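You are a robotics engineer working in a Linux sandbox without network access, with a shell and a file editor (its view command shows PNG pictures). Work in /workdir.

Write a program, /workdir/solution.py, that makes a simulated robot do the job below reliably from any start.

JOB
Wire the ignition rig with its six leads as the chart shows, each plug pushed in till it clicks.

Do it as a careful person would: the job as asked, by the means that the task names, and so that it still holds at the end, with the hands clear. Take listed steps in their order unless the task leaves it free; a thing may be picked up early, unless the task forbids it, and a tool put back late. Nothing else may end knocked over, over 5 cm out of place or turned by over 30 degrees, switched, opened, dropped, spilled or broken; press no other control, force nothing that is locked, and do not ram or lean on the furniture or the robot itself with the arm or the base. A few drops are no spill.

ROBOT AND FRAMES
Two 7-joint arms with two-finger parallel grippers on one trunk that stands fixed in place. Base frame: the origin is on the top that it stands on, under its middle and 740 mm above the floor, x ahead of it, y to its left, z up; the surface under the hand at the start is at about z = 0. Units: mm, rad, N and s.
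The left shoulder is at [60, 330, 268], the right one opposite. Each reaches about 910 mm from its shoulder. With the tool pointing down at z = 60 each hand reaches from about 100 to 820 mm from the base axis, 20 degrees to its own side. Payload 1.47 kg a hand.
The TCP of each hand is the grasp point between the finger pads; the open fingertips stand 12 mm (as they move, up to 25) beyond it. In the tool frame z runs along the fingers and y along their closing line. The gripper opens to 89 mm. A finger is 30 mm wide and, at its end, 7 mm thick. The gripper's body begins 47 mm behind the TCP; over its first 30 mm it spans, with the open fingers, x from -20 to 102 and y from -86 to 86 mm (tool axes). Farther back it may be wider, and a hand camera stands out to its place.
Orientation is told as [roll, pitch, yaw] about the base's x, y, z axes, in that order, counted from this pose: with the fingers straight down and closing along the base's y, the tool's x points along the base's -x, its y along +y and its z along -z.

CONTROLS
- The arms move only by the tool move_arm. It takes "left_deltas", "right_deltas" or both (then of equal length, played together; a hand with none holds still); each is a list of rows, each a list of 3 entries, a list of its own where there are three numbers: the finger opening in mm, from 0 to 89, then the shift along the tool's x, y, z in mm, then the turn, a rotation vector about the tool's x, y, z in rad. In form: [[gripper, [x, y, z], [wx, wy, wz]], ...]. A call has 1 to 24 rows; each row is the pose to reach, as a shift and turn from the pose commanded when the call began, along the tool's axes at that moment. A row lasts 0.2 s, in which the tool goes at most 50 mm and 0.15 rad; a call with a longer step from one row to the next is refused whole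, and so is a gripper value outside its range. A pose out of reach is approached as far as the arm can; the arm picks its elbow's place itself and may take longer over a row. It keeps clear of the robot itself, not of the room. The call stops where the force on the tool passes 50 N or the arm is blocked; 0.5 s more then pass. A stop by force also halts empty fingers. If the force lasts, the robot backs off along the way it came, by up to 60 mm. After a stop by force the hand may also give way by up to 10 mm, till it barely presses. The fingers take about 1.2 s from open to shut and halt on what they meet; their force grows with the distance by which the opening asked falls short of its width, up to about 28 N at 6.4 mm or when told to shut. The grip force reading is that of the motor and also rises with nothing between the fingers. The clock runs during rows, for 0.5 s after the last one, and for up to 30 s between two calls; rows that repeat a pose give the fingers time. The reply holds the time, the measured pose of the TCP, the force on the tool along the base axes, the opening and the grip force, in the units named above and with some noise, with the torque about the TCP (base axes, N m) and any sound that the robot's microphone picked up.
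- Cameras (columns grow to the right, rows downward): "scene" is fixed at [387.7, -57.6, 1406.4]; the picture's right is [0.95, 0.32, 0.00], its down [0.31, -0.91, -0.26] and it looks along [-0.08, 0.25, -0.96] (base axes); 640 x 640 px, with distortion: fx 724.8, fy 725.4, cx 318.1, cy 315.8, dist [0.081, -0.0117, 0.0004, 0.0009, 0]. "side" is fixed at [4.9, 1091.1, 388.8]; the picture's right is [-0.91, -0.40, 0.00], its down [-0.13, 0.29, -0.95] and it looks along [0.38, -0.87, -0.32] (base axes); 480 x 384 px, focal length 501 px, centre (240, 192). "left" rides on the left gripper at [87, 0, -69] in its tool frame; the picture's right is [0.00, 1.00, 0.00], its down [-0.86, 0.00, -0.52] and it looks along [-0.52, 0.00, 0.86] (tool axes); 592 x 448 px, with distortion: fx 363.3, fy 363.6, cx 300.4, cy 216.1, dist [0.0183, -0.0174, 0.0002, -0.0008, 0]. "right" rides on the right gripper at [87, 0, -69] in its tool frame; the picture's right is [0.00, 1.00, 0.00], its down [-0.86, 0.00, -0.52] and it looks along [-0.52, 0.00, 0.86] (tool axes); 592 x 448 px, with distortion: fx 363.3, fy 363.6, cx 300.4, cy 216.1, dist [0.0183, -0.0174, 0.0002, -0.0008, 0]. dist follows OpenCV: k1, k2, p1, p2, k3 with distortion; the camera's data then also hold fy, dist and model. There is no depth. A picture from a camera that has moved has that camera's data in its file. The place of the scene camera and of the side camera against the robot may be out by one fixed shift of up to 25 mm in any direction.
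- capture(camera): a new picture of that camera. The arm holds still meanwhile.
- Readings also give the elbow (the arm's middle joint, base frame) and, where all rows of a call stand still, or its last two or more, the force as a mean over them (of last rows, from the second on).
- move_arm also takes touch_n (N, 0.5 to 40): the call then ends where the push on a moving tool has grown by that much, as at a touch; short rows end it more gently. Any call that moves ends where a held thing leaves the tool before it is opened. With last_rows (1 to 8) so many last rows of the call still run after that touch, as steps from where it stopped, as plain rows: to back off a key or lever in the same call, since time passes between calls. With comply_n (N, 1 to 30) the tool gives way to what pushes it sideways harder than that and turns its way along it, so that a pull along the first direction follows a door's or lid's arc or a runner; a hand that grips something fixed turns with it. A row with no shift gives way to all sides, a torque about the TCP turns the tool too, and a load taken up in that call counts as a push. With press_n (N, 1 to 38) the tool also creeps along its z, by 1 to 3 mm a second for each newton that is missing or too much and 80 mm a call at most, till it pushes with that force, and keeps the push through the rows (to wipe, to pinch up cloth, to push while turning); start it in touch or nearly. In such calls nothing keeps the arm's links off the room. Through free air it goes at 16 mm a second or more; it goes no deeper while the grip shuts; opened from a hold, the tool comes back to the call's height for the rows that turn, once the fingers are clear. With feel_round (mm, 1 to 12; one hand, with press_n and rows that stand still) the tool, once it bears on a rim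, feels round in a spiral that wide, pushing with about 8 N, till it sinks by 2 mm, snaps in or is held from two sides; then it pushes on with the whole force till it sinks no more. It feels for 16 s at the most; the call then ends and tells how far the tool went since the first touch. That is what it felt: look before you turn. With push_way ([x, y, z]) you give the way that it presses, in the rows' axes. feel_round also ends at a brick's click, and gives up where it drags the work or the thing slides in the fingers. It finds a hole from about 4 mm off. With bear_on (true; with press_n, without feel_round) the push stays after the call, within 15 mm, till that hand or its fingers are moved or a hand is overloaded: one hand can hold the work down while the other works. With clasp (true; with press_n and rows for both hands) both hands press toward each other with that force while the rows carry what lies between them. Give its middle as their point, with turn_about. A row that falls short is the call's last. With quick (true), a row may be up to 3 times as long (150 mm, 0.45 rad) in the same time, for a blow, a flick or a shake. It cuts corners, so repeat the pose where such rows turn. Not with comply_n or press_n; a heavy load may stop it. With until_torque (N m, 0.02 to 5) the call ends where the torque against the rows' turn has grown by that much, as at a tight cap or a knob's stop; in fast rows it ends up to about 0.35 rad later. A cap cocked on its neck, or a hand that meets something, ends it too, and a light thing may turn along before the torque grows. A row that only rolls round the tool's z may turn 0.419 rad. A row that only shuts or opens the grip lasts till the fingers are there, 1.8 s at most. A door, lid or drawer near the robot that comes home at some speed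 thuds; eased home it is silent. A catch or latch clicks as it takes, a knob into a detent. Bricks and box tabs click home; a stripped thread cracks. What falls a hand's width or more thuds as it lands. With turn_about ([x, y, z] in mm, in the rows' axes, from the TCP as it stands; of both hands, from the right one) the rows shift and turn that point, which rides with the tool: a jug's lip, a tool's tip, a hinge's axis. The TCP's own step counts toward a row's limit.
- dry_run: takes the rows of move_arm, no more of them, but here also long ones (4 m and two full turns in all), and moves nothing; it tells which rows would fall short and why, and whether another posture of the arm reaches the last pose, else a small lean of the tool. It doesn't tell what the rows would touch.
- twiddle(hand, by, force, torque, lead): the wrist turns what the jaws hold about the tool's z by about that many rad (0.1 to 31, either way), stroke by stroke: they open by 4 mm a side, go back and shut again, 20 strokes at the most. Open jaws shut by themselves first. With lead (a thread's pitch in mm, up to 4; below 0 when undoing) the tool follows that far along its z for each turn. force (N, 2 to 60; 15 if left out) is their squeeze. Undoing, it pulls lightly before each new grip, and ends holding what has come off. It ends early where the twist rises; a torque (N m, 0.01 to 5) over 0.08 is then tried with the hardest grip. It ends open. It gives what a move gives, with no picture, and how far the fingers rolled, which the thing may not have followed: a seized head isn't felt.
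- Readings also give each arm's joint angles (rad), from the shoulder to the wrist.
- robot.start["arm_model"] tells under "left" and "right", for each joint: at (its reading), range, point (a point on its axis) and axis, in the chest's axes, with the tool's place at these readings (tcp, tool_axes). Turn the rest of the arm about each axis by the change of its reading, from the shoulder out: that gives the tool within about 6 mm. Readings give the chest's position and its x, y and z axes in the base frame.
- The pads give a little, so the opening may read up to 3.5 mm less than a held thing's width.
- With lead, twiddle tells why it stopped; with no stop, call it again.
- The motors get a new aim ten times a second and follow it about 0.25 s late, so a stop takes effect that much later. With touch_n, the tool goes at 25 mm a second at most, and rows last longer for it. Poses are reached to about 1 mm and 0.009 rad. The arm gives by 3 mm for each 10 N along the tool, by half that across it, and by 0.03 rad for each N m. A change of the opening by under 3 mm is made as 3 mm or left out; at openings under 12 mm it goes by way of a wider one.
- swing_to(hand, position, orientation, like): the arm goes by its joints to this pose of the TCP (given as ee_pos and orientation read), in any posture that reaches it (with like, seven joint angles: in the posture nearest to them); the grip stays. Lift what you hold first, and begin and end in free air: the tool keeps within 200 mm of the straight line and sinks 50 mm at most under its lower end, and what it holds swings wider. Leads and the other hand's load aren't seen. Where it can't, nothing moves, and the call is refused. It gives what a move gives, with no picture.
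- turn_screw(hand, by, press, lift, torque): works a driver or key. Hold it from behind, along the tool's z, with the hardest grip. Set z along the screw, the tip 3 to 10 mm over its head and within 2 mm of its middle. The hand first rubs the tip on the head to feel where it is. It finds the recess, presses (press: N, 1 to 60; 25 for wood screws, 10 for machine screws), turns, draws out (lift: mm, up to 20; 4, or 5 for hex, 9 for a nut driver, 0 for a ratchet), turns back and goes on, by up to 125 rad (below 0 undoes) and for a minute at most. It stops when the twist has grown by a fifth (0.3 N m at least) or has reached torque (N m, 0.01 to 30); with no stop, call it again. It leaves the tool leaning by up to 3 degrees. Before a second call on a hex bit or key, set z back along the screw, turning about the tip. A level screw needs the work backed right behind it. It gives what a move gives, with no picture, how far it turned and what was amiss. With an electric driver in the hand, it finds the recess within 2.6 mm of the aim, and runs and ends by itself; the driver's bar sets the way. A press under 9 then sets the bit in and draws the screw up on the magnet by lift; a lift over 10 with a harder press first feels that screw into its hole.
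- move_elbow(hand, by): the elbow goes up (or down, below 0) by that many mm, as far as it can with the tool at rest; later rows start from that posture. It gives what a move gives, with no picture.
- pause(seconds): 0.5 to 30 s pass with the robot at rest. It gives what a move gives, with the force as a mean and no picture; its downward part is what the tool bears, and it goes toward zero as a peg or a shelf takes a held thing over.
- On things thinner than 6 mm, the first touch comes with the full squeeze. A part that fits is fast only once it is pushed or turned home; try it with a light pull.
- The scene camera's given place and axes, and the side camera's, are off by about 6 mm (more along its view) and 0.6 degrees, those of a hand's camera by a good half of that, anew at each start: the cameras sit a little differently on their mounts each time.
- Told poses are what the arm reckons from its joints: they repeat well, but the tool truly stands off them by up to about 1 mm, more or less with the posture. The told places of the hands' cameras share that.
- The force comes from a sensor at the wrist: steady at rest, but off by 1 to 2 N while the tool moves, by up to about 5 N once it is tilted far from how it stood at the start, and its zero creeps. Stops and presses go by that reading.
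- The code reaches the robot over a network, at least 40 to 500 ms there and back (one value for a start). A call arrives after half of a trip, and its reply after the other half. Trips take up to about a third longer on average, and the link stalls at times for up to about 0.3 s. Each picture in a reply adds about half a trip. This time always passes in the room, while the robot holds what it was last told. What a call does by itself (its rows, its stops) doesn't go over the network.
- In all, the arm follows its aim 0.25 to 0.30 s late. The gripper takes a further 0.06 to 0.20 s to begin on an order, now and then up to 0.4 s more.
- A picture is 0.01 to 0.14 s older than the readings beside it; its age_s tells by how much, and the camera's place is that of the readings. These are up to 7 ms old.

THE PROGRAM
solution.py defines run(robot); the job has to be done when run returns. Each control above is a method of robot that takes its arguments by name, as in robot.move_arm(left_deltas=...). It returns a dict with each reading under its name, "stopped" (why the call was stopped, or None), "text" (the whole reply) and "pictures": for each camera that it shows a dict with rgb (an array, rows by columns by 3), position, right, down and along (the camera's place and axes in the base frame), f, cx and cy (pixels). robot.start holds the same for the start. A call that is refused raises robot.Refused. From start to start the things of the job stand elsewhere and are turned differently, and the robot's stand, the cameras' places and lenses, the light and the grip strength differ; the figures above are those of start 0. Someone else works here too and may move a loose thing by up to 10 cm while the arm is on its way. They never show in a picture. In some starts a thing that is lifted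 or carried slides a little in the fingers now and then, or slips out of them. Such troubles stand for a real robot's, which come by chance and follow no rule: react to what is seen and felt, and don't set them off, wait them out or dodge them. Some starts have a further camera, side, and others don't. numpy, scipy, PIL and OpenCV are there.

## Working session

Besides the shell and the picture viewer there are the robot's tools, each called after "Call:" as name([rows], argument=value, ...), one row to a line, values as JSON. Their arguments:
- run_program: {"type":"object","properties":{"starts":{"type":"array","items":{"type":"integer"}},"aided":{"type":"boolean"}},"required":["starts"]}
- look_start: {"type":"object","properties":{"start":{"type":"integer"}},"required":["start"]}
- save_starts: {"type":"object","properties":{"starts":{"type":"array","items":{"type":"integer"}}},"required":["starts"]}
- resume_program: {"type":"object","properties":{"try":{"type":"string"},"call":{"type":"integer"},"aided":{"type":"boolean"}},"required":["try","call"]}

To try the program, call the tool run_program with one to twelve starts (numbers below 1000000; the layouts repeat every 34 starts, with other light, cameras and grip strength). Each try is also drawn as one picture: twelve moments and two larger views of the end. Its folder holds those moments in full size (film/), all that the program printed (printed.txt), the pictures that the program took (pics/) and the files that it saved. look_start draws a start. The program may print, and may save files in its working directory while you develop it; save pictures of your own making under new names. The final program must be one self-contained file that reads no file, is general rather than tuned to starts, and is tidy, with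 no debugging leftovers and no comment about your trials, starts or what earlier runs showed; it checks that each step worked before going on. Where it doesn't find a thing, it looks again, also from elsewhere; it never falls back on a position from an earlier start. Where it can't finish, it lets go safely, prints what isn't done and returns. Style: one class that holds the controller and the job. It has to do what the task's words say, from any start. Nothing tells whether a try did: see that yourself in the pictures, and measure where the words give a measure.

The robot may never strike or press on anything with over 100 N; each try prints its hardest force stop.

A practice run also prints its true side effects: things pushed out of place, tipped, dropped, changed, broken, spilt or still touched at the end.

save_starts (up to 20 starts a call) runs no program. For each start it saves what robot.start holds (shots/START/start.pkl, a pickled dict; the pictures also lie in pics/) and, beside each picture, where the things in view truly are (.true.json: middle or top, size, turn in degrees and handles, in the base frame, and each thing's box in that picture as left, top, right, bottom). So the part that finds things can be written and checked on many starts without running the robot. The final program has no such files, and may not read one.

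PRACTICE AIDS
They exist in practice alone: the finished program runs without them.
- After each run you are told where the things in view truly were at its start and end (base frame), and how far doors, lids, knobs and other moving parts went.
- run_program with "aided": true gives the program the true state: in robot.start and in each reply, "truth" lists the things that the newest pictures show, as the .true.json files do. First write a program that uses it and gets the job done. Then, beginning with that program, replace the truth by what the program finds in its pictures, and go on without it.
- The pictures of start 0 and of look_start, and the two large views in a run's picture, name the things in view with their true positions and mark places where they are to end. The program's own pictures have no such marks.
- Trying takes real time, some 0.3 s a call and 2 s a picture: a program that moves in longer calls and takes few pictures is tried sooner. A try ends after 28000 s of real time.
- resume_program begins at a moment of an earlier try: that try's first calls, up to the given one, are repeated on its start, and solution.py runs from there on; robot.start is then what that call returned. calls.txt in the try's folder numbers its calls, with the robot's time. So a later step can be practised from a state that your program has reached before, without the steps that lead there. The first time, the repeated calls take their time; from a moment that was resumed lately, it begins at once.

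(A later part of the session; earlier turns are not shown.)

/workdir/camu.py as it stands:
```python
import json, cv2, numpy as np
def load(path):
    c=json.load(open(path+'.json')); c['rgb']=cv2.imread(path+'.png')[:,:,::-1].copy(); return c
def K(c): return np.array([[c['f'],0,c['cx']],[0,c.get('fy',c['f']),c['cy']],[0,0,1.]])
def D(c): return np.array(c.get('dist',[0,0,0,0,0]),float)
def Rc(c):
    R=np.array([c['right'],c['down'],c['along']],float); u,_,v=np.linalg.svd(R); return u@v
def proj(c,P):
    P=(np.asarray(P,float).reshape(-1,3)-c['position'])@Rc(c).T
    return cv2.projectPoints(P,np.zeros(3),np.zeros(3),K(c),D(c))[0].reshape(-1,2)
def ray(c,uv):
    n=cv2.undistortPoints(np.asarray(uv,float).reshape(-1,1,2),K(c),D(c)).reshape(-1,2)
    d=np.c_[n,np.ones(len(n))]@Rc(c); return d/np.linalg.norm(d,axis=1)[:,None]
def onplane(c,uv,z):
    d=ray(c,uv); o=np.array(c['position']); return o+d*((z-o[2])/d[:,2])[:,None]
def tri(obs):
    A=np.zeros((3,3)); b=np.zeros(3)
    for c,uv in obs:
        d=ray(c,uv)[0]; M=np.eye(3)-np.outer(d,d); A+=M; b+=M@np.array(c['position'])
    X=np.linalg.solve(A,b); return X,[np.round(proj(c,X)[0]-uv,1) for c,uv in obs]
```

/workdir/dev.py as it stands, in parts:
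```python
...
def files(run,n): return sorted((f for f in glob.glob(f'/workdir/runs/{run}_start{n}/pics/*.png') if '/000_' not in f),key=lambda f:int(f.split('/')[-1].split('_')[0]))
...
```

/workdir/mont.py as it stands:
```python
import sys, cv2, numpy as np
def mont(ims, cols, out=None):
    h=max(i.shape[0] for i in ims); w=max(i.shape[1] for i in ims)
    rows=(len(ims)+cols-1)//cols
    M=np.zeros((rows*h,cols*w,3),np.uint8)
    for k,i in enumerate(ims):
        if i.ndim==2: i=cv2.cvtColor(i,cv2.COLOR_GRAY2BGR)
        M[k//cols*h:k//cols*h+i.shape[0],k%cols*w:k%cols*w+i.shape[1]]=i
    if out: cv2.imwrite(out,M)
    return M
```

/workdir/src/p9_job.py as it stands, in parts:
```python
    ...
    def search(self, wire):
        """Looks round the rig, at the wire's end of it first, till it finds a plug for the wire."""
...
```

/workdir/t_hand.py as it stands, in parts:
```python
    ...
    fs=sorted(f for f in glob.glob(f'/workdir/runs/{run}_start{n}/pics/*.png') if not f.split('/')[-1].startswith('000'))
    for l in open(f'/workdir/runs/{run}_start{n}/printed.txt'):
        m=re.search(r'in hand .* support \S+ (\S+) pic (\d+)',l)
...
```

View /workdir/v/a.png

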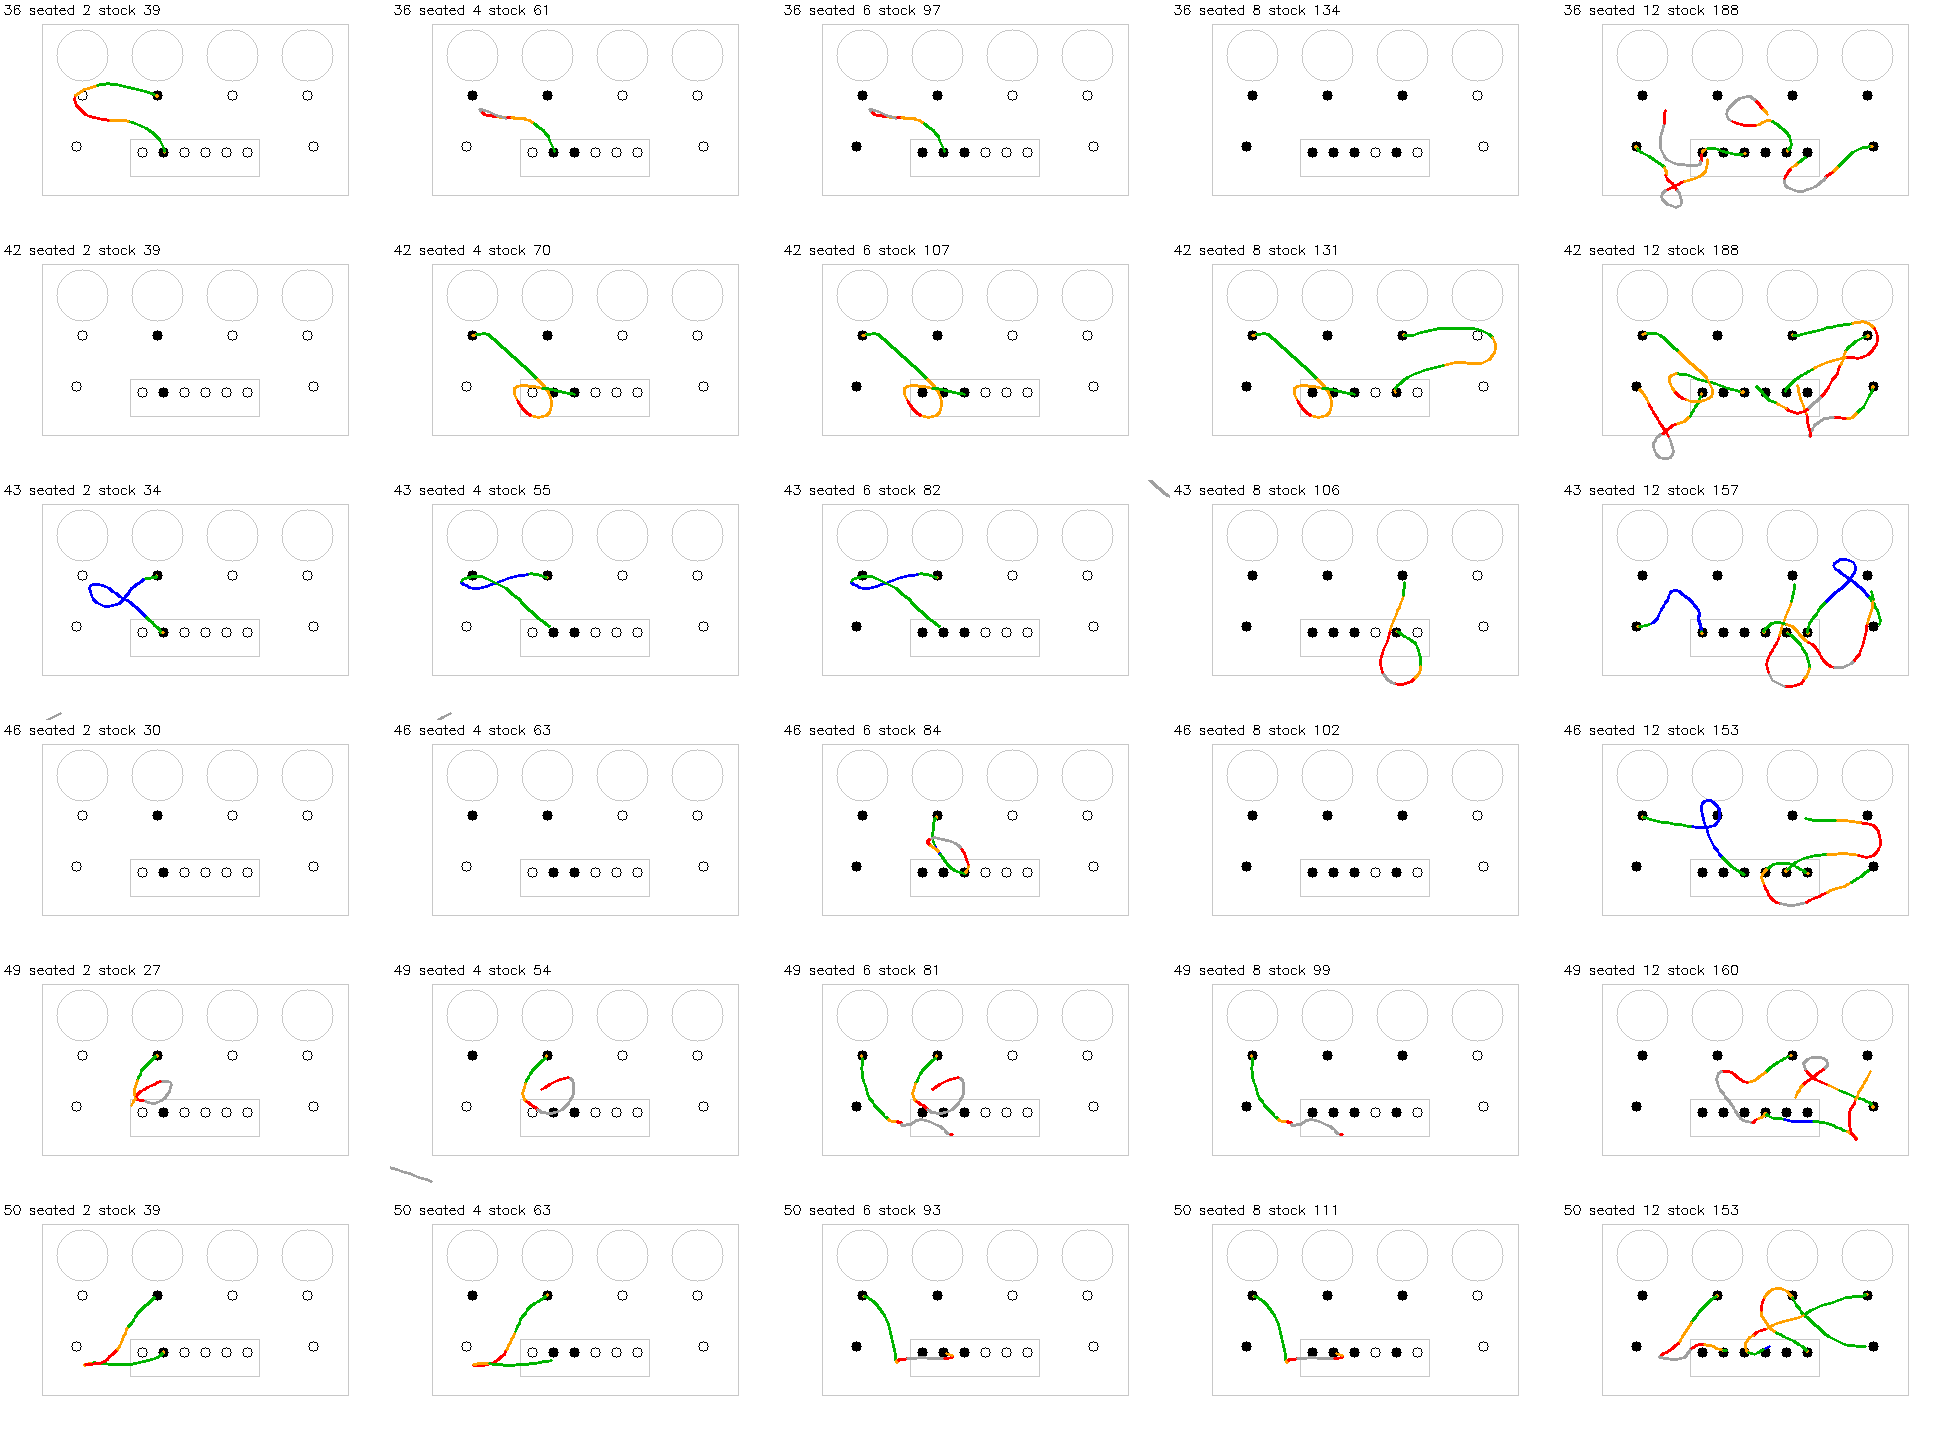

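View /workdir/v/b.png

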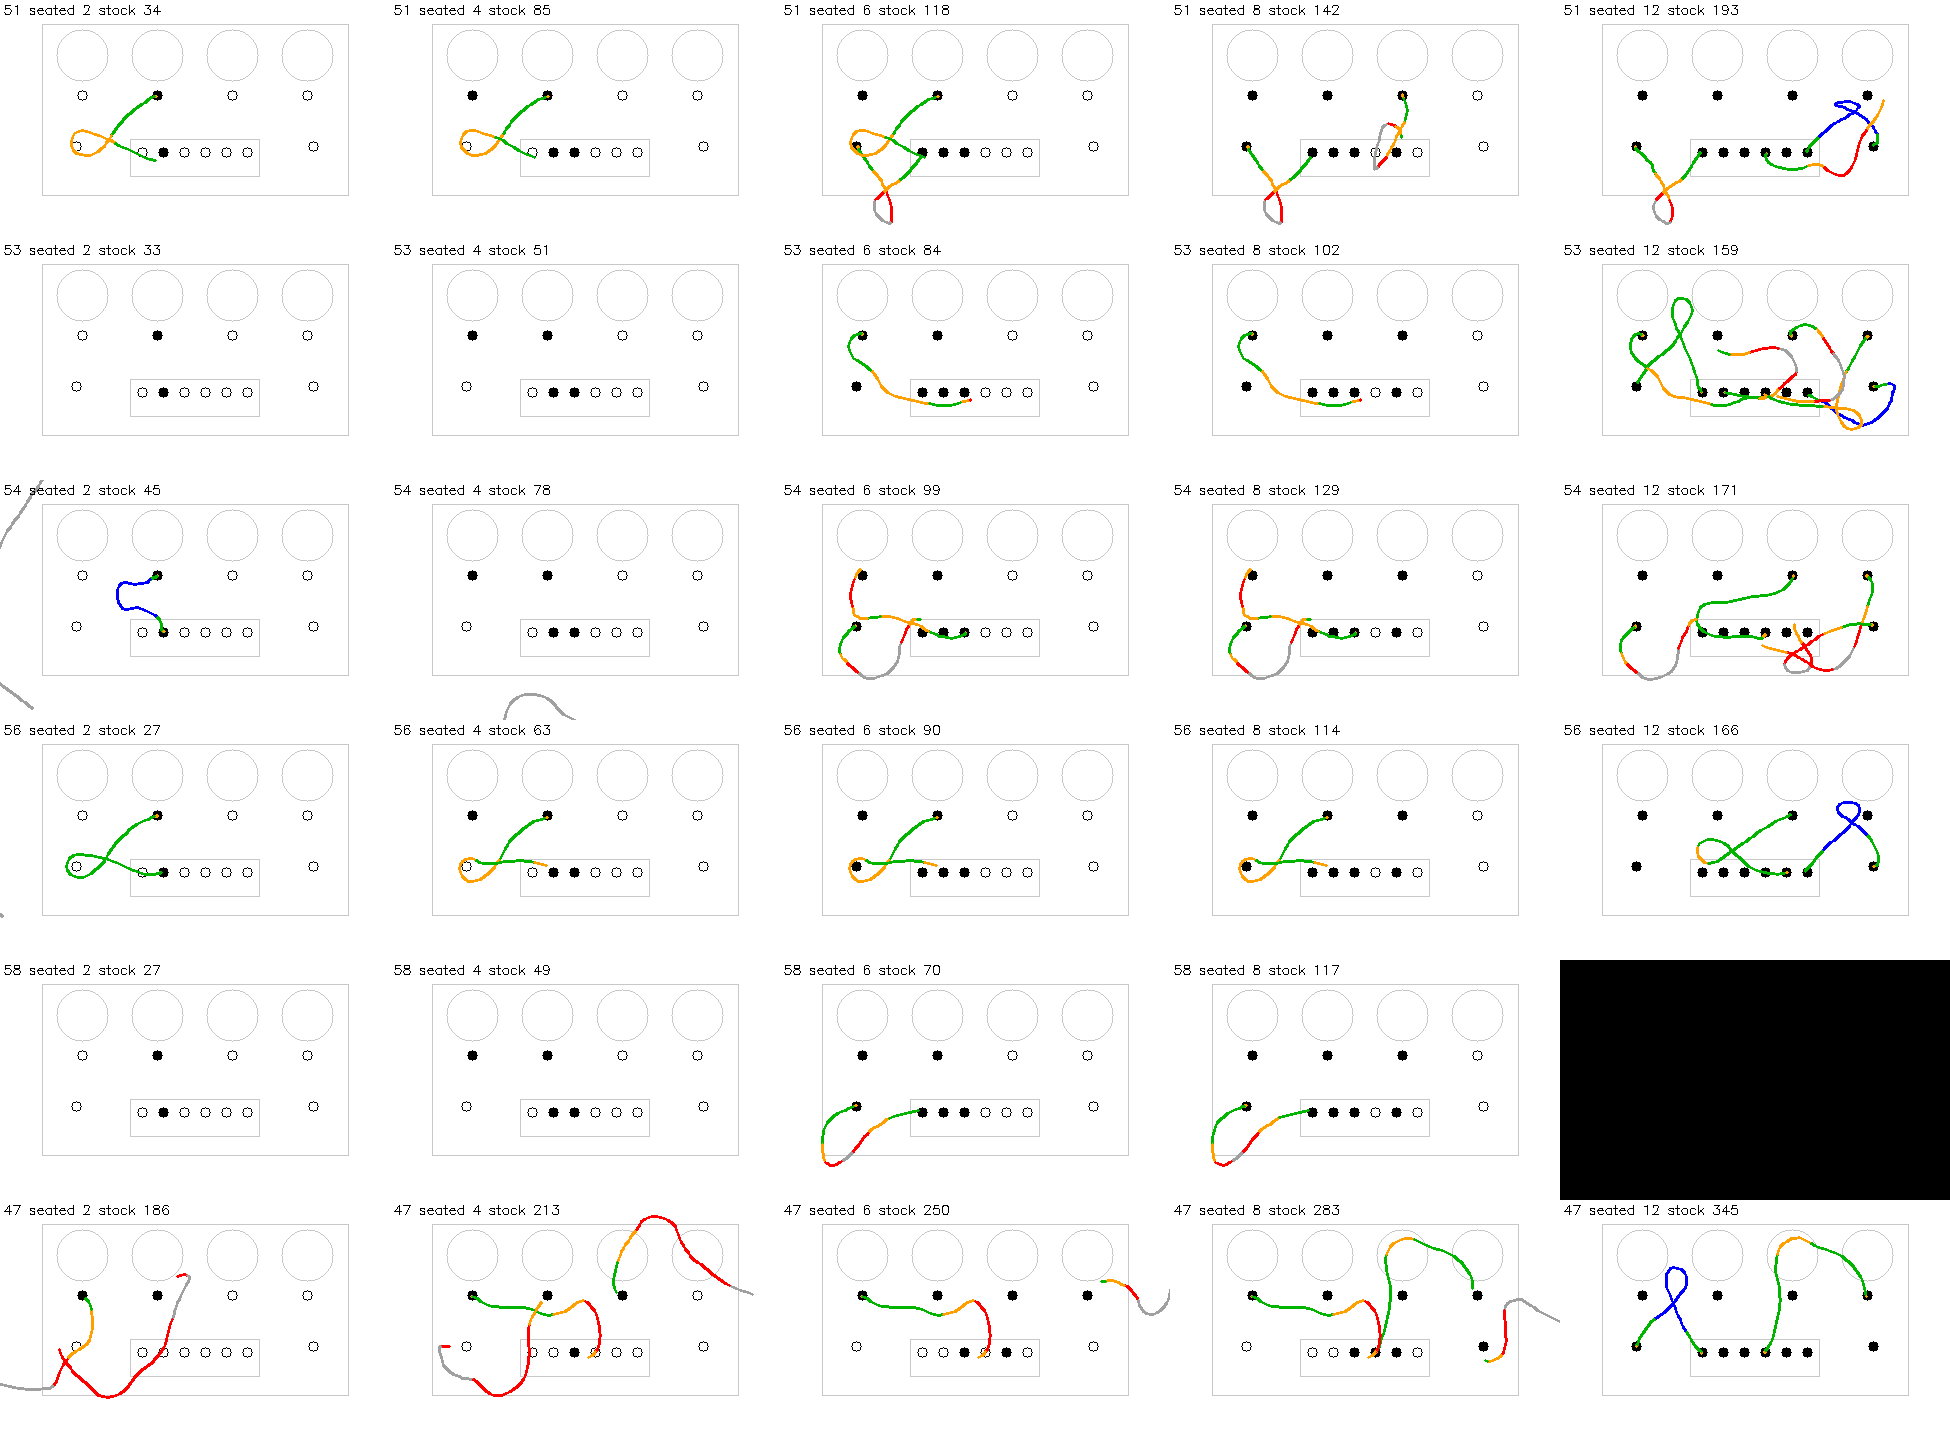

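```bash
cd /workdir; cat > t_trap.py <<'E'
from dev import *
run=sys.argv[1]; cells=[]
for n in [int(a) for a in sys.argv[2:]]:
    fs=files(run,n); pic=None; sock=None; seq=[]
    for l in open(f'runs/{run}_start{n}/printed.txt'):
        m=re.search(r' plan \w+ (\w+) .* to (\S+) slant (-?\d+)',l)
        if m: sock=m[2]+' s'+m[3]; seq=[]
        m=re.search(r'in hand .* pic (\d+)',l)
        if m: pic=int(m[1])
        if 'AGAIN' in l: seq.append((pic,'X'))
        if 'RESULT' in l and seq:
            if 'True' in l: seq.append((pic,'ok'))
            for p,t in seq:
                im=cv2.imread(fs[p-1])[110:330,180:420].copy(); cv2.putText(im,f'{n} {sock} p{p} {t}',(3,14),0,0.5,(0,255,255),2); cells.append(im)
while len(cells)%8: cells.append(cells[0]*0)
cv2.imwrite('v/trap.png',np.vstack([np.hstack(cells[i:i+8]) for i in range(0,len(cells),8)])); print(len(cells))
E
python t_trap.py 012 36 42 49 50 51 54; cp v/trap.png v/a.png; python t_trap.py 012 47 58; cp v/trap.png v/b.png
```

```text
40
48
```

View /workdir/v/a.png

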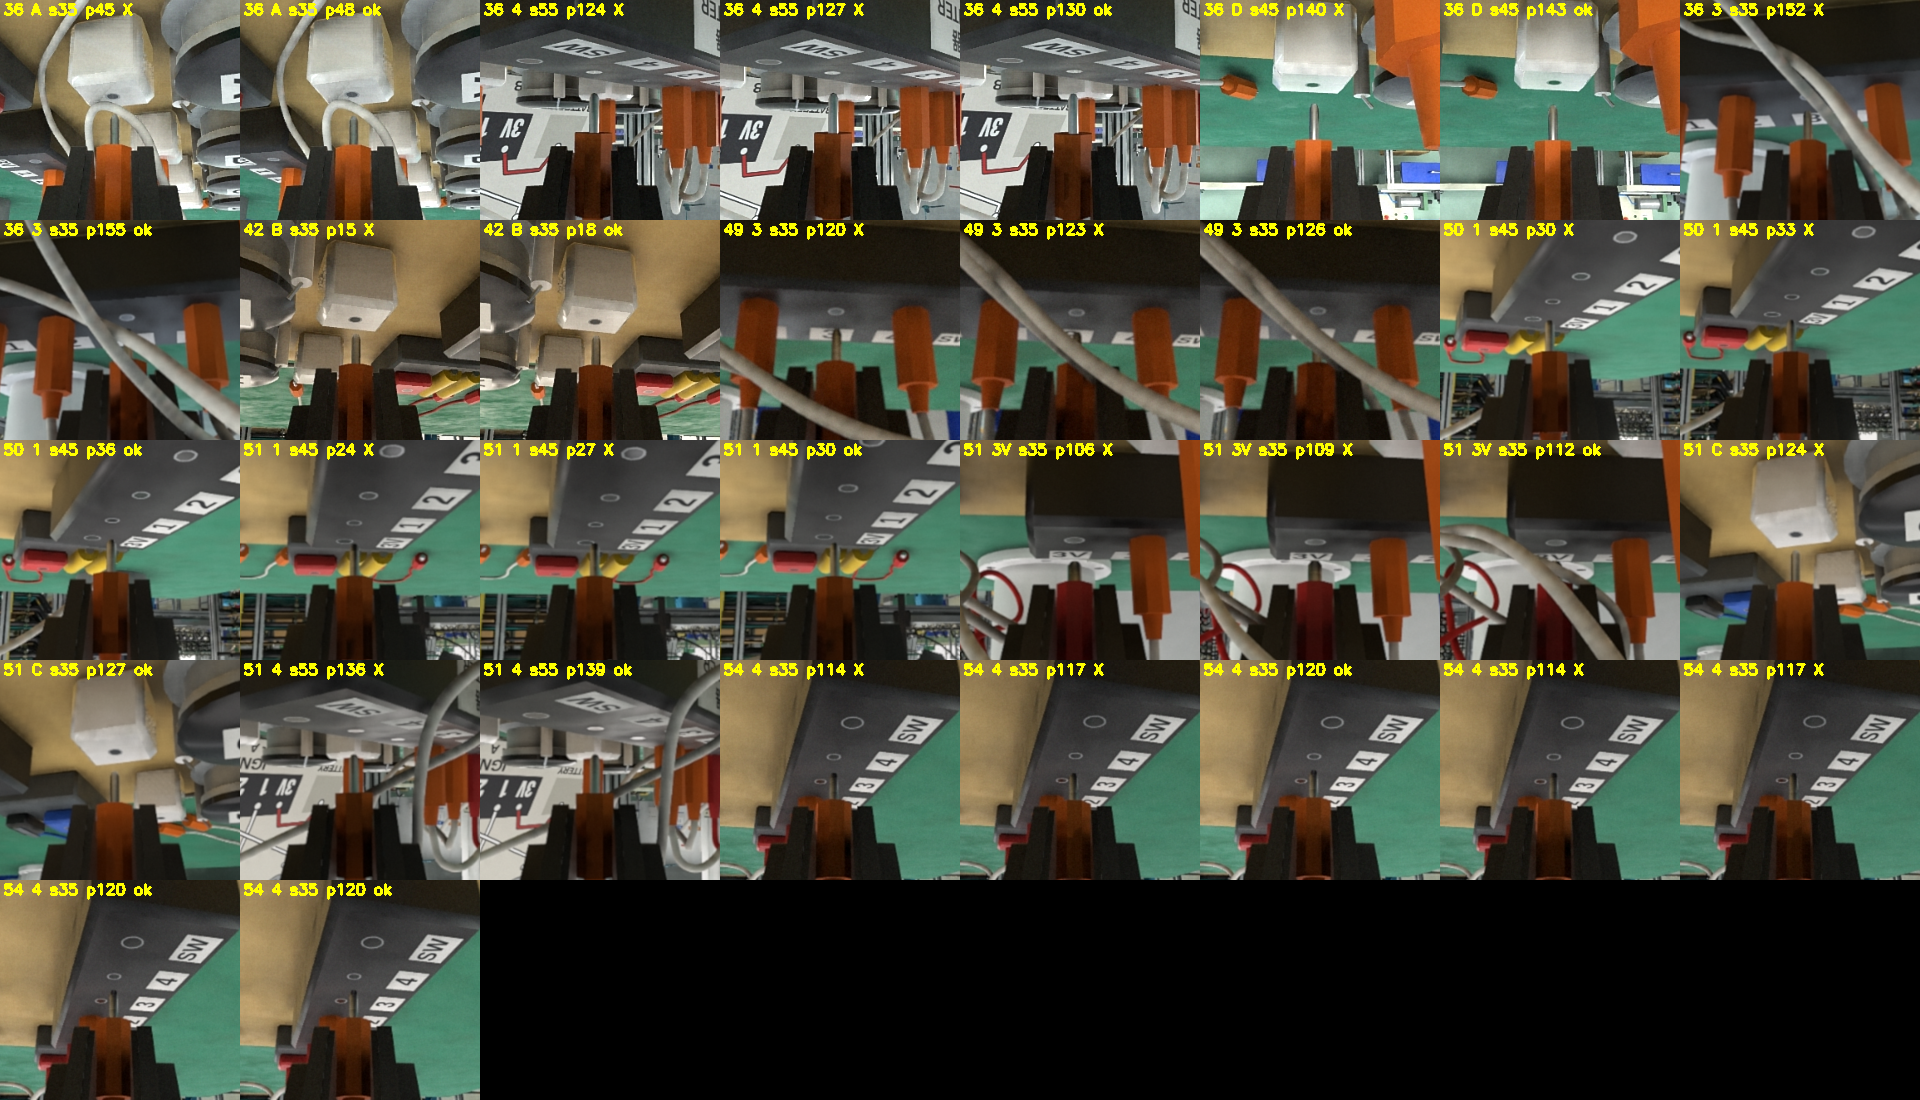

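View /workdir/v/b.png

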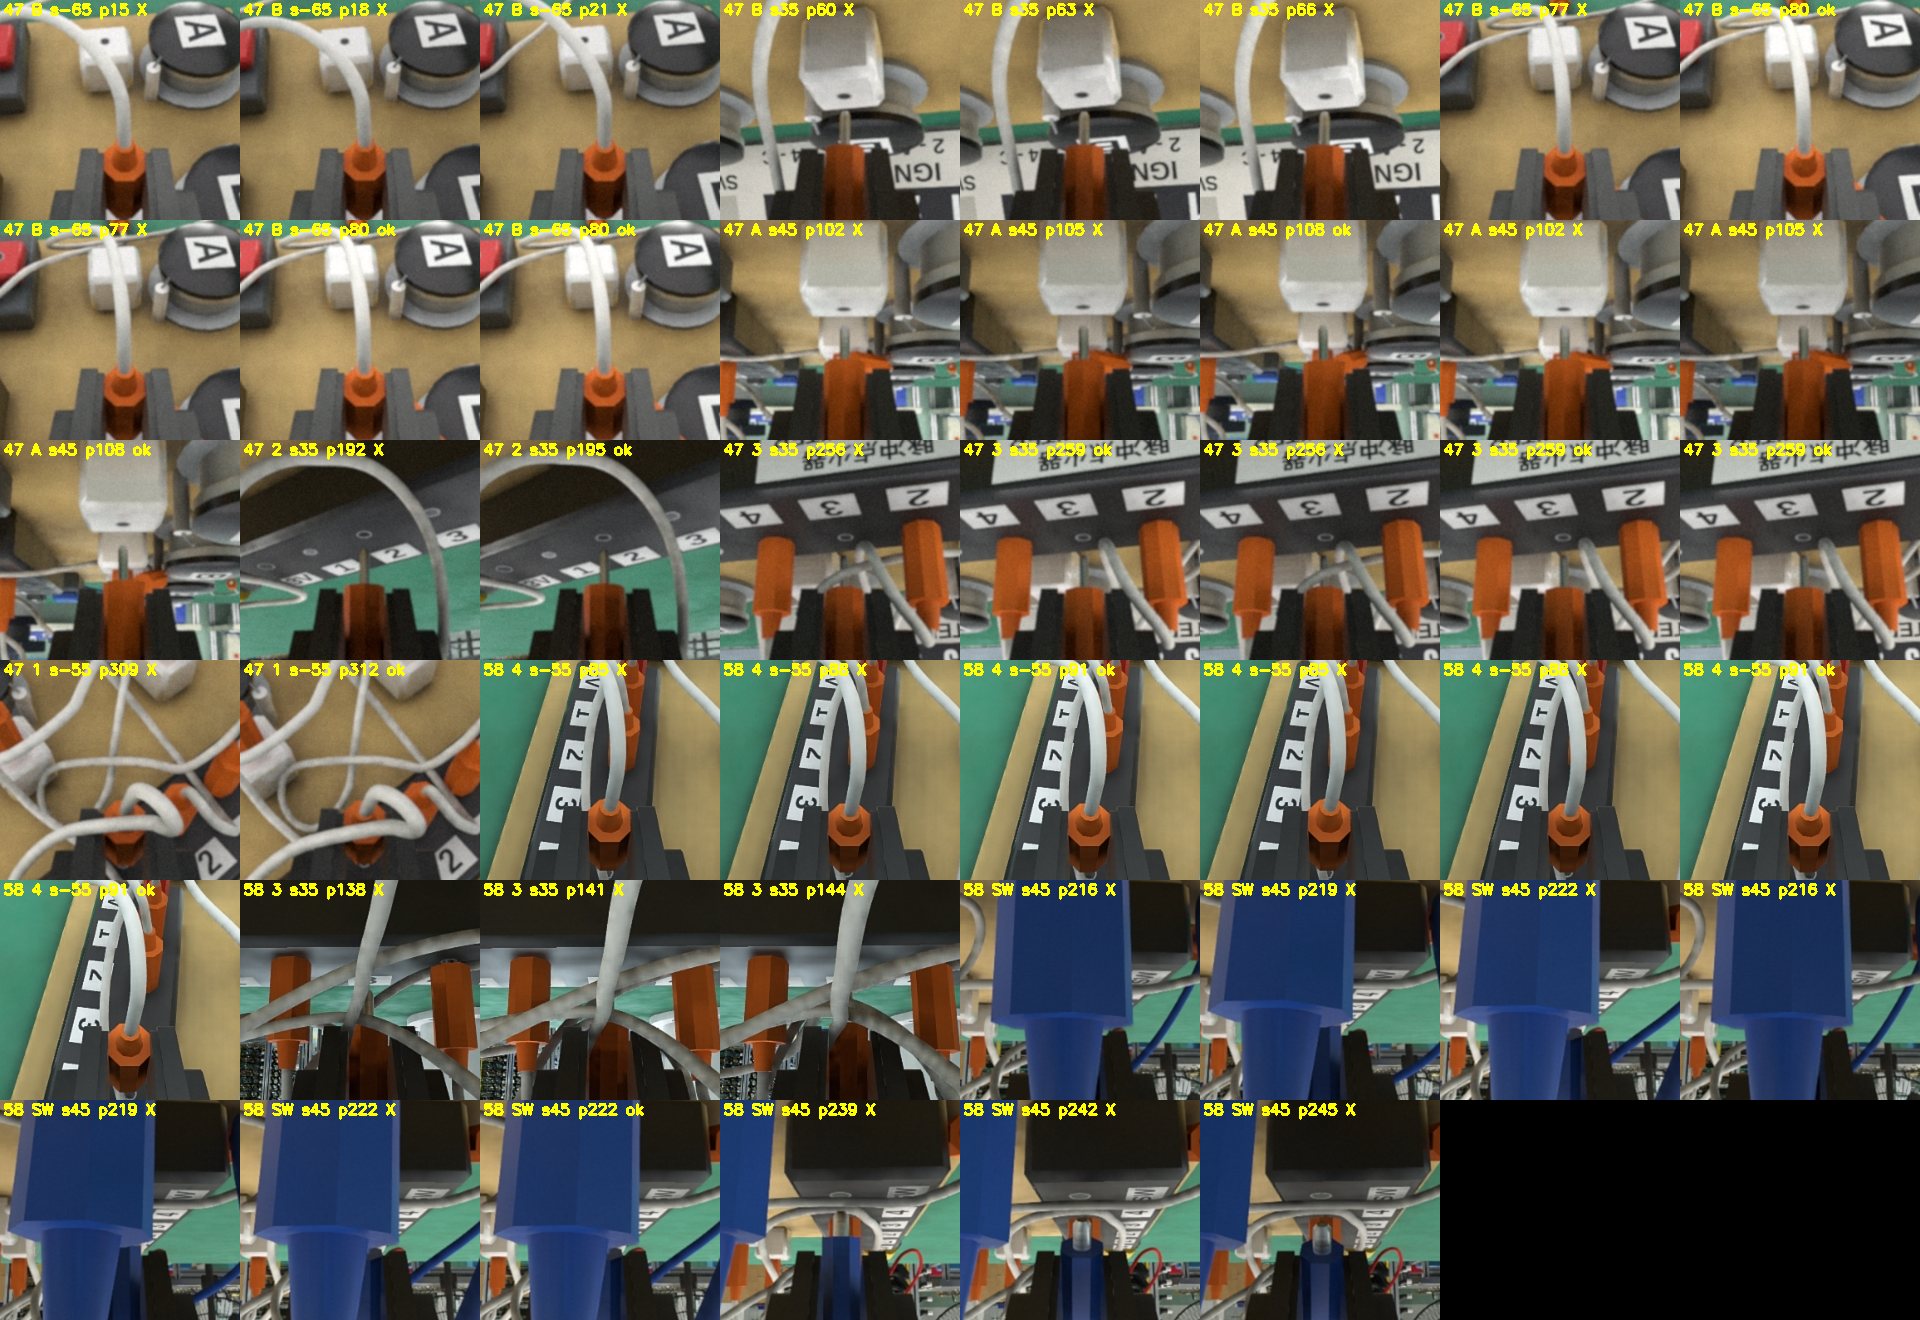

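```bash
cd /workdir; cat > t_press.py <<'E'
import sys,re
run=sys.argv[1]; only=len(sys.argv)>2 and sys.argv[2]=='bad'
for n in [int(a) for a in sys.argv[3:]]:
    out=[]; cur=''; head=''; bad=False
    for l in open(f'runs/{run}_start{n}/printed.txt'):
        m=re.search(r' plan (\w+) (\w+) .* to (\S+) slant (-?\d+) lean (-?\d+)',l)
        if m: head=f'{n} t={l.split()[0]} {m[1]} {m[2]} to {m[3]} s{m[4]} lean {m[5]}'; out=[]; cur=''; bad=False
        m=re.search(r'in hand \[(.*?)\] (\S+) \[(.*?)\] \[(.*?)\] (\S+) (\S+)',l)
        if m: hand='miss(%s) %s slid(%s) tilt(%s) %s w%s'%(' '.join('%.1f'%float(x) for x in m[1].split()),m[2],' '.join('%.1f'%float(x) for x in m[3].split()),' '.join(m[4].split()),m[5],m[6])
        m=re.search(r'probe (\(.*?\)) depth (\S+)',l)
        if m: cur+=(hand+'\n        ' if not cur else '')+' P%s d%s'%(m[1].replace(' ',''),m[2])
        m=re.search(r'press (\S+) \[(.*?)\]',l)
        if m: f=[float(x) for x in m[2].split()]; cur+=' %s:%.0f/%.0f'%(m[1],f[2],(f[0]**2+f[1]**2)**.5)
        m=re.search(r'rise \[(.*?)\] (\S+)',l)
        if m and cur: cur+=' RISE %s'%m[1].split()[2]
        if 'shoulder at' in l: cur+=' SH'
        if 'heard' in l and cur: cur+=' '+l.split()[-1].upper()
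        if 'SLID' in l: cur+=' SLID '
        if 'AGAIN' in l: out.append(cur+' AGAIN'); cur=''; bad=True
        if 'RESULT' in l and 'None' not in l:
            out.append(cur+' '+l.split()[3]); 
            if bad or not only: print(head); print(*['    '+o for o in out],sep='\n')
E
python t_press.py 012 bad 36 42 49 50 51 54 | cut -c1-330
```

```text
36 t=227.7 left orange to A s35 lean 0
    miss(-0.0 -0.0 0.5) 0.72 slid(0.0 -1.8 0.3) tilt(-3. -0.) 0.74 w13.2
         P(0,0) d5.7 7.4:0/3 6.3:3/2 5.1:5/1 4.6:7/1 4.0:9/2 3.3:13/2 3.0:14/3 1.5:16/2 1.1:18/2 0.4:21/2 AGAIN
    miss(-0.1 -0.2 0.1) 0.79 slid(-0.1 -1.6 0.1) tilt(-3. -1.) 0.82 w12.8
         P(0,0) d1.6 1.3:3/1 -1.2:3/1 8.4:5/2 6.2:3/1 5.2:3/1 4.2:7/1 3.5:9/1 3.1:12/2 2.4:14/2 1.1:14/2 0.7:17/3 -0.1:20/3 RISE 2.87 SH 5.6:6/0 5.5:9/2 5.3:12/2 4.5:17/3 4.0:20/3 3.8:23/4 3.7:27/5 SNAP 4.2:4/1 True
36 t=1010.3 left orange to 4 s55 lean 0
    miss(0.6 -0.2 0.2) 0.57 slid(0.5 -0.4 0.2) tilt(0. 0.) 0.55 w12.8
         P(0,0) d0.6 P(2.2,0) d0.7 P(-2.2,0) d1.9 1.0:3/2 -0.5:3/3 8.4:6/1 7.6:8/1 5.3:6/0 5.2:10/2 5.0:15/1 4.6:18/2 4.1:21/2 AGAIN
    miss(0.5 -0.1 -0.2) 0.64 slid(0.3 -0.3 -0.2) tilt(1. -0.) 0.62 w12.8
         P(0,0) d1.2 P(2.2,0) d0.5 P(-2.2,0) d5.7 7.2:3/1 6.2:5/2 5.2:5/0 5.1:10/3 5.1:12/2 3.8:16/1 3.4:19/2 2.7:21/2 AGAIN
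    miss(0.3 0.2 0.0) 0.64 slid(0.1 0.6 0.0) tilt(2. -0.) 0.62 w12.8
         P(0,0) d6.0 6.8:3/2 5.7:4/2 5.2:6/1 4.9:10/2 4.4:14/1 3.9:17/2 2.8:17/2 1.7:21/3 RISE 3.71 SH 6.4:6/0 6.3:10/0 5.7:13/0 3.3:8/0 SNAP 1.6:9/1 True
36 t=1217.8 left orange to D s45 lean 0
    miss(0.1 0.2 0.1) 0.81 slid(0.2 1.8 0.2) tilt(2. -0.) 0.83 w12.8
         P(0,0) d6.7 6.6:1/2 5.9:3/2 5.2:6/3 4.9:7/3 4.2:9/3 3.8:11/4 3.5:14/3 3.1:17/4 2.0:19/4 1.7:20/4 AGAIN
    miss(0.1 0.1 -0.0) 0.85 slid(0.1 0.4 -0.0) tilt(1. -1.) 0.85 w12.8
         P(0,0) d1.3 1.6:2/1 -0.8:4/2 8.1:5/3 7.8:5/2 5.0:4/1 4.4:5/1 4.0:8/2 3.5:10/2 2.5:12/3 2.2:15/3 SNAP -1.8:9/1 True
36 t=1344.5 right orange to 3 s35 lean 0
    miss(1.2 0.5 -0.4) 0.51 slid(0.9 1.4 -0.5) tilt(-4. -0.) 0.66 w12.8
         P(0,0) d4.6 8.2:5/2 8.0:6/2 6.7:4/0 5.5:6/2 5.5:9/2 5.4:11/3 5.1:14/4 4.7:15/3 4.5:16/4 4.2:18/5 4.0:19/3 3.1:21/4 AGAIN
    miss(1.2 0.7 -0.1) 0.49 slid(1.0 2.7 -0.1) tilt(-1. 0.) 0.54 w12.8
         P(0,0) d-0.8 P(2.2,0) d-0.7 P(-2.2,0) d0.4 P(0,2) d-0.9 P(0,-2) d-0.8 P(4.4,0) d-0.8 P(-4.4,0) d0.1 P(2.2,2) d-0.9 P(-2.2,-2) d-0.3 P(2.2,-2) d-0.9 P(-2.2,2) d5.4 7.7:-0/3 7.3:3/2 6.7:4/2 6.6:5/2 5.7:8/2 5.2:10/3 4.9:12/3 4.5:14/4 4.3:15/3 3.9:16/4 SNAP -0.0:12/2 True
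42 t=24.7 left orange to B s35 lean -0
    miss(-0.1 0.1 0.3) 0.62 slid(-0.2 0.9 0.3) tilt(2. 0.) 0.62 w13.1
         P(0,0) d1.1 P(2.2,0) d0.3 P(-2.2,0) d3.9 9.0:5/1 8.5:8/2 7.8:10/2 5.7:8/2 5.4:11/2 5.3:14/2 5.2:19/2 4.4:20/2 3.1:22/2 AGAIN
    miss(-0.2 -0.1 0.6) 0.61 slid(-0.1 -0.6 0.6) tilt(-0. 0.) 0.62 w12.8
         P(0,0) d1.2 P(2.2,0) d0.8 P(-2.2,0) d6.3 6.5:3/1 5.2:3/1 5.1:6/1 4.7:8/2 3.9:11/2 3.4:12/1 2.3:15/1 SNAP -1.4:8/0 True
49 t=1156.6 right orange to 3 s35 lean 0
    miss(0.6 0.3 -0.3) 0.66 slid(0.5 1.0 -0.3) tilt(-1. 0.) 0.67 w13.6
         P(0,0) d8.8 4.0:3/2 3.9:6/2 3.7:10/3 3.4:14/3 3.3:16/3 2.4:20/4 AGAIN
    miss(-0.5 -0.1 0.0) 0.51 slid(-0.5 0.0 0.1) tilt(-2. 1.) 0.53 w13.3
         P(0,0) d5.8 7.3:3/0 6.2:3/1 5.6:6/2 5.1:8/2 4.4:12/2 4.1:14/3 3.9:17/3 3.4:22/4 AGAIN
    miss(-0.4 -0.1 0.1) 0.65 slid(-0.5 -0.0 0.1) tilt(-2. 1.) 0.65 w13.3
         P(0,0) d5.8 7.5:3/2 6.5:4/2 5.5:5/1 5.4:8/1 4.6:12/2 4.3:16/3 4.0:19/4 3.6:21/3 RISE 4.83 SH 7.6:6/0 7.2:9/0 7.0:11/0 6.5:14/1 6.0:16/1 SNAP 2.2:11/1 True
50 t=142.6 right orange to 1 s45 lean 0
    miss(0.2 0.1 -1.5) 0.64 slid(-0.0 -2.4 -1.5) tilt(-6. -2.) 0.68 w13.3
         P(0,0) d6.6 6.7:-0/0 5.6:3/1 5.3:5/1 5.1:12/2 5.0:14/2 4.6:17/2 4.3:19/1 3.8:23/2 AGAIN
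    miss(0.1 -0.0 -0.5) 0.64 slid(-0.2 -1.9 -0.6) tilt(-6. -0.) 0.68 w12.9
         P(0,0) d7.9 4.8:3/1 4.7:9/2 4.4:11/1 4.0:15/2 3.6:18/2 3.0:20/3 AGAIN
    miss(-0.1 -0.1 -0.5) 0.60 slid(-0.5 -2.6 -0.6) tilt(-7. -0.) 0.65 w12.9
         P(0,0) d5.7 7.2:3/3 5.8:3/3 4.9:5/2 4.4:8/2 3.8:11/3 3.2:13/3 2.7:16/3 SNAP -1.2:9/1 True
51 t=129.5 left orange to 1 s45 lean -0
    miss(-0.0 0.0 -0.2) 0.67 slid(-0.2 0.1 -0.2) tilt(-4. -0.) 0.71 w13.2
         P(0,0) d7.6 5.4:4/2 5.3:10/2 5.2:13/3 4.9:19/2 4.9:22/2 AGAIN
    miss(0.1 0.1 0.1) 0.64 slid(-0.1 1.3 0.1) tilt(-2. 0.) 0.71 w13.2
         P(0,0) d6.0 7.0:4/1 5.8:3/2 5.1:6/1 5.1:10/1 4.6:16/2 4.1:19/2 3.6:22/2 AGAIN
     SLID  P(0,0) d0.2 P(2.2,0) d6.2 7.0:3/2 5.7:3/1 5.1:6/1 4.4:9/1 3.9:12/2 3.5:15/1 2.9:19/2 2.4:23/2 RISE 4.27 SH 6.4:3/1 6.4:8/1 6.5:11/2 6.2:17/3 5.7:21/2 SNAP 1.9:12/1 True
51 t=1053.9 left red to 3V s35 lean 0
     SLID  P(0,0) d0.0 P(2.2,0) d2.4 0.3:5/1 -0.4:7/1 4.3:9/1 3.5:14/2 3.3:14/1 2.7:20/1 2.4:23/2 AGAIN
    miss(0.1 -0.1 0.4) 0.60 slid(0.1 -1.3 0.4) tilt(-1. 0.) 0.59 w12.8
         P(0,0) d1.1 P(2.2,0) d1.6 1.1:6/1 0.6:8/2 -0.5:11/2 4.0:15/3 3.6:17/1 3.1:20/1 AGAIN
    miss(-0.0 -0.0 0.3) 0.42 slid(0.0 -0.2 0.3) tilt(1. 0.) 0.42 w12.8
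         P(0,0) d2.0 0.9:6/1 0.5:8/1 -0.5:10/1 3.7:13/2 3.4:14/1 2.8:17/1 0.6:14/2 SNAP -0.5:15/2 True
51 t=1257.9 left orange to C s35 lean 0
    miss(-0.1 0.2 0.4) 0.66 slid(-0.3 2.1 0.4) tilt(2. 0.) 0.67 w12.8
         P(0,0) d0.5 P(2.2,0) d0.2 P(-2.2,0) d6.0 7.0:2/1 6.3:4/1 5.4:6/2 5.4:9/3 4.9:12/2 4.0:14/2 3.8:15/2 2.9:17/3 2.6:20/3 AGAIN
    miss(-0.1 0.1 -0.0) 0.64 slid(-0.2 0.6 -0.0) tilt(0. -0.) 0.64 w12.8
         P(0,0) d0.6 P(2.2,0) d0.8 P(-2.2,0) d1.7 1.3:4/1 1.1:9/4 1.1:11/4 -2.3:6/2 5.2:4/1 5.2:8/1 4.9:10/2 4.3:12/2 3.7:15/3 2.7:17/3 2.2:20/4 SNAP -2.1:13/2 True
51 t=1416.5 left orange to 4 s55 lean 0
    miss(-0.6 -0.3 -0.1) 0.65 slid(-0.8 -2.0 -0.1) tilt(-5. -1.) 0.71 w12.8
         P(0,0) d5.8 7.1:3/3 6.0:4/2 5.5:9/2 5.2:13/1 4.7:16/1 4.3:19/2 3.7:22/2 AGAIN
    miss(-0.5 -0.1 0.1) 0.59 slid(-0.8 -1.4 0.2) tilt(-5. 0.) 0.68 w12.8
         P(0,0) d6.2 6.9:2/1 5.8:3/1 5.3:5/2 4.5:9/0 4.0:11/1 3.1:15/2 2.6:19/2 SNAP -1.4:10/1 True
54 t=851.0 right orange to 4 s35 lean -21
    miss(0.4 0.2 -0.6) 0.65 slid(0.3 0.6 -0.6) tilt(-0. -1.) 0.65 w13.7
         P(0,0) d8.7 4.3:3/1 4.4:8/1 4.0:10/1 3.5:12/2 3.3:15/1 2.9:19/2 2.8:20/3 AGAIN
    miss(-0.1 0.1 -0.8) 0.56 slid(-0.2 0.1 -0.9) tilt(-1. -1.) 0.58 w13.3
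         P(0,0) d7.8 5.2:3/1 5.0:7/1 4.4:9/1 3.9:12/2 3.2:15/2 2.9:18/3 2.6:20/3 AGAIN
    miss(1.2 0.4 -0.6) 0.58 slid(1.1 1.5 -0.6) tilt(0. -1.) 0.58 w13.3
         P(0,0) d8.1 4.9:3/2 4.7:8/2 3.9:10/1 3.4:12/0 2.9:15/2 SNAP -1.0:9/1 True
```

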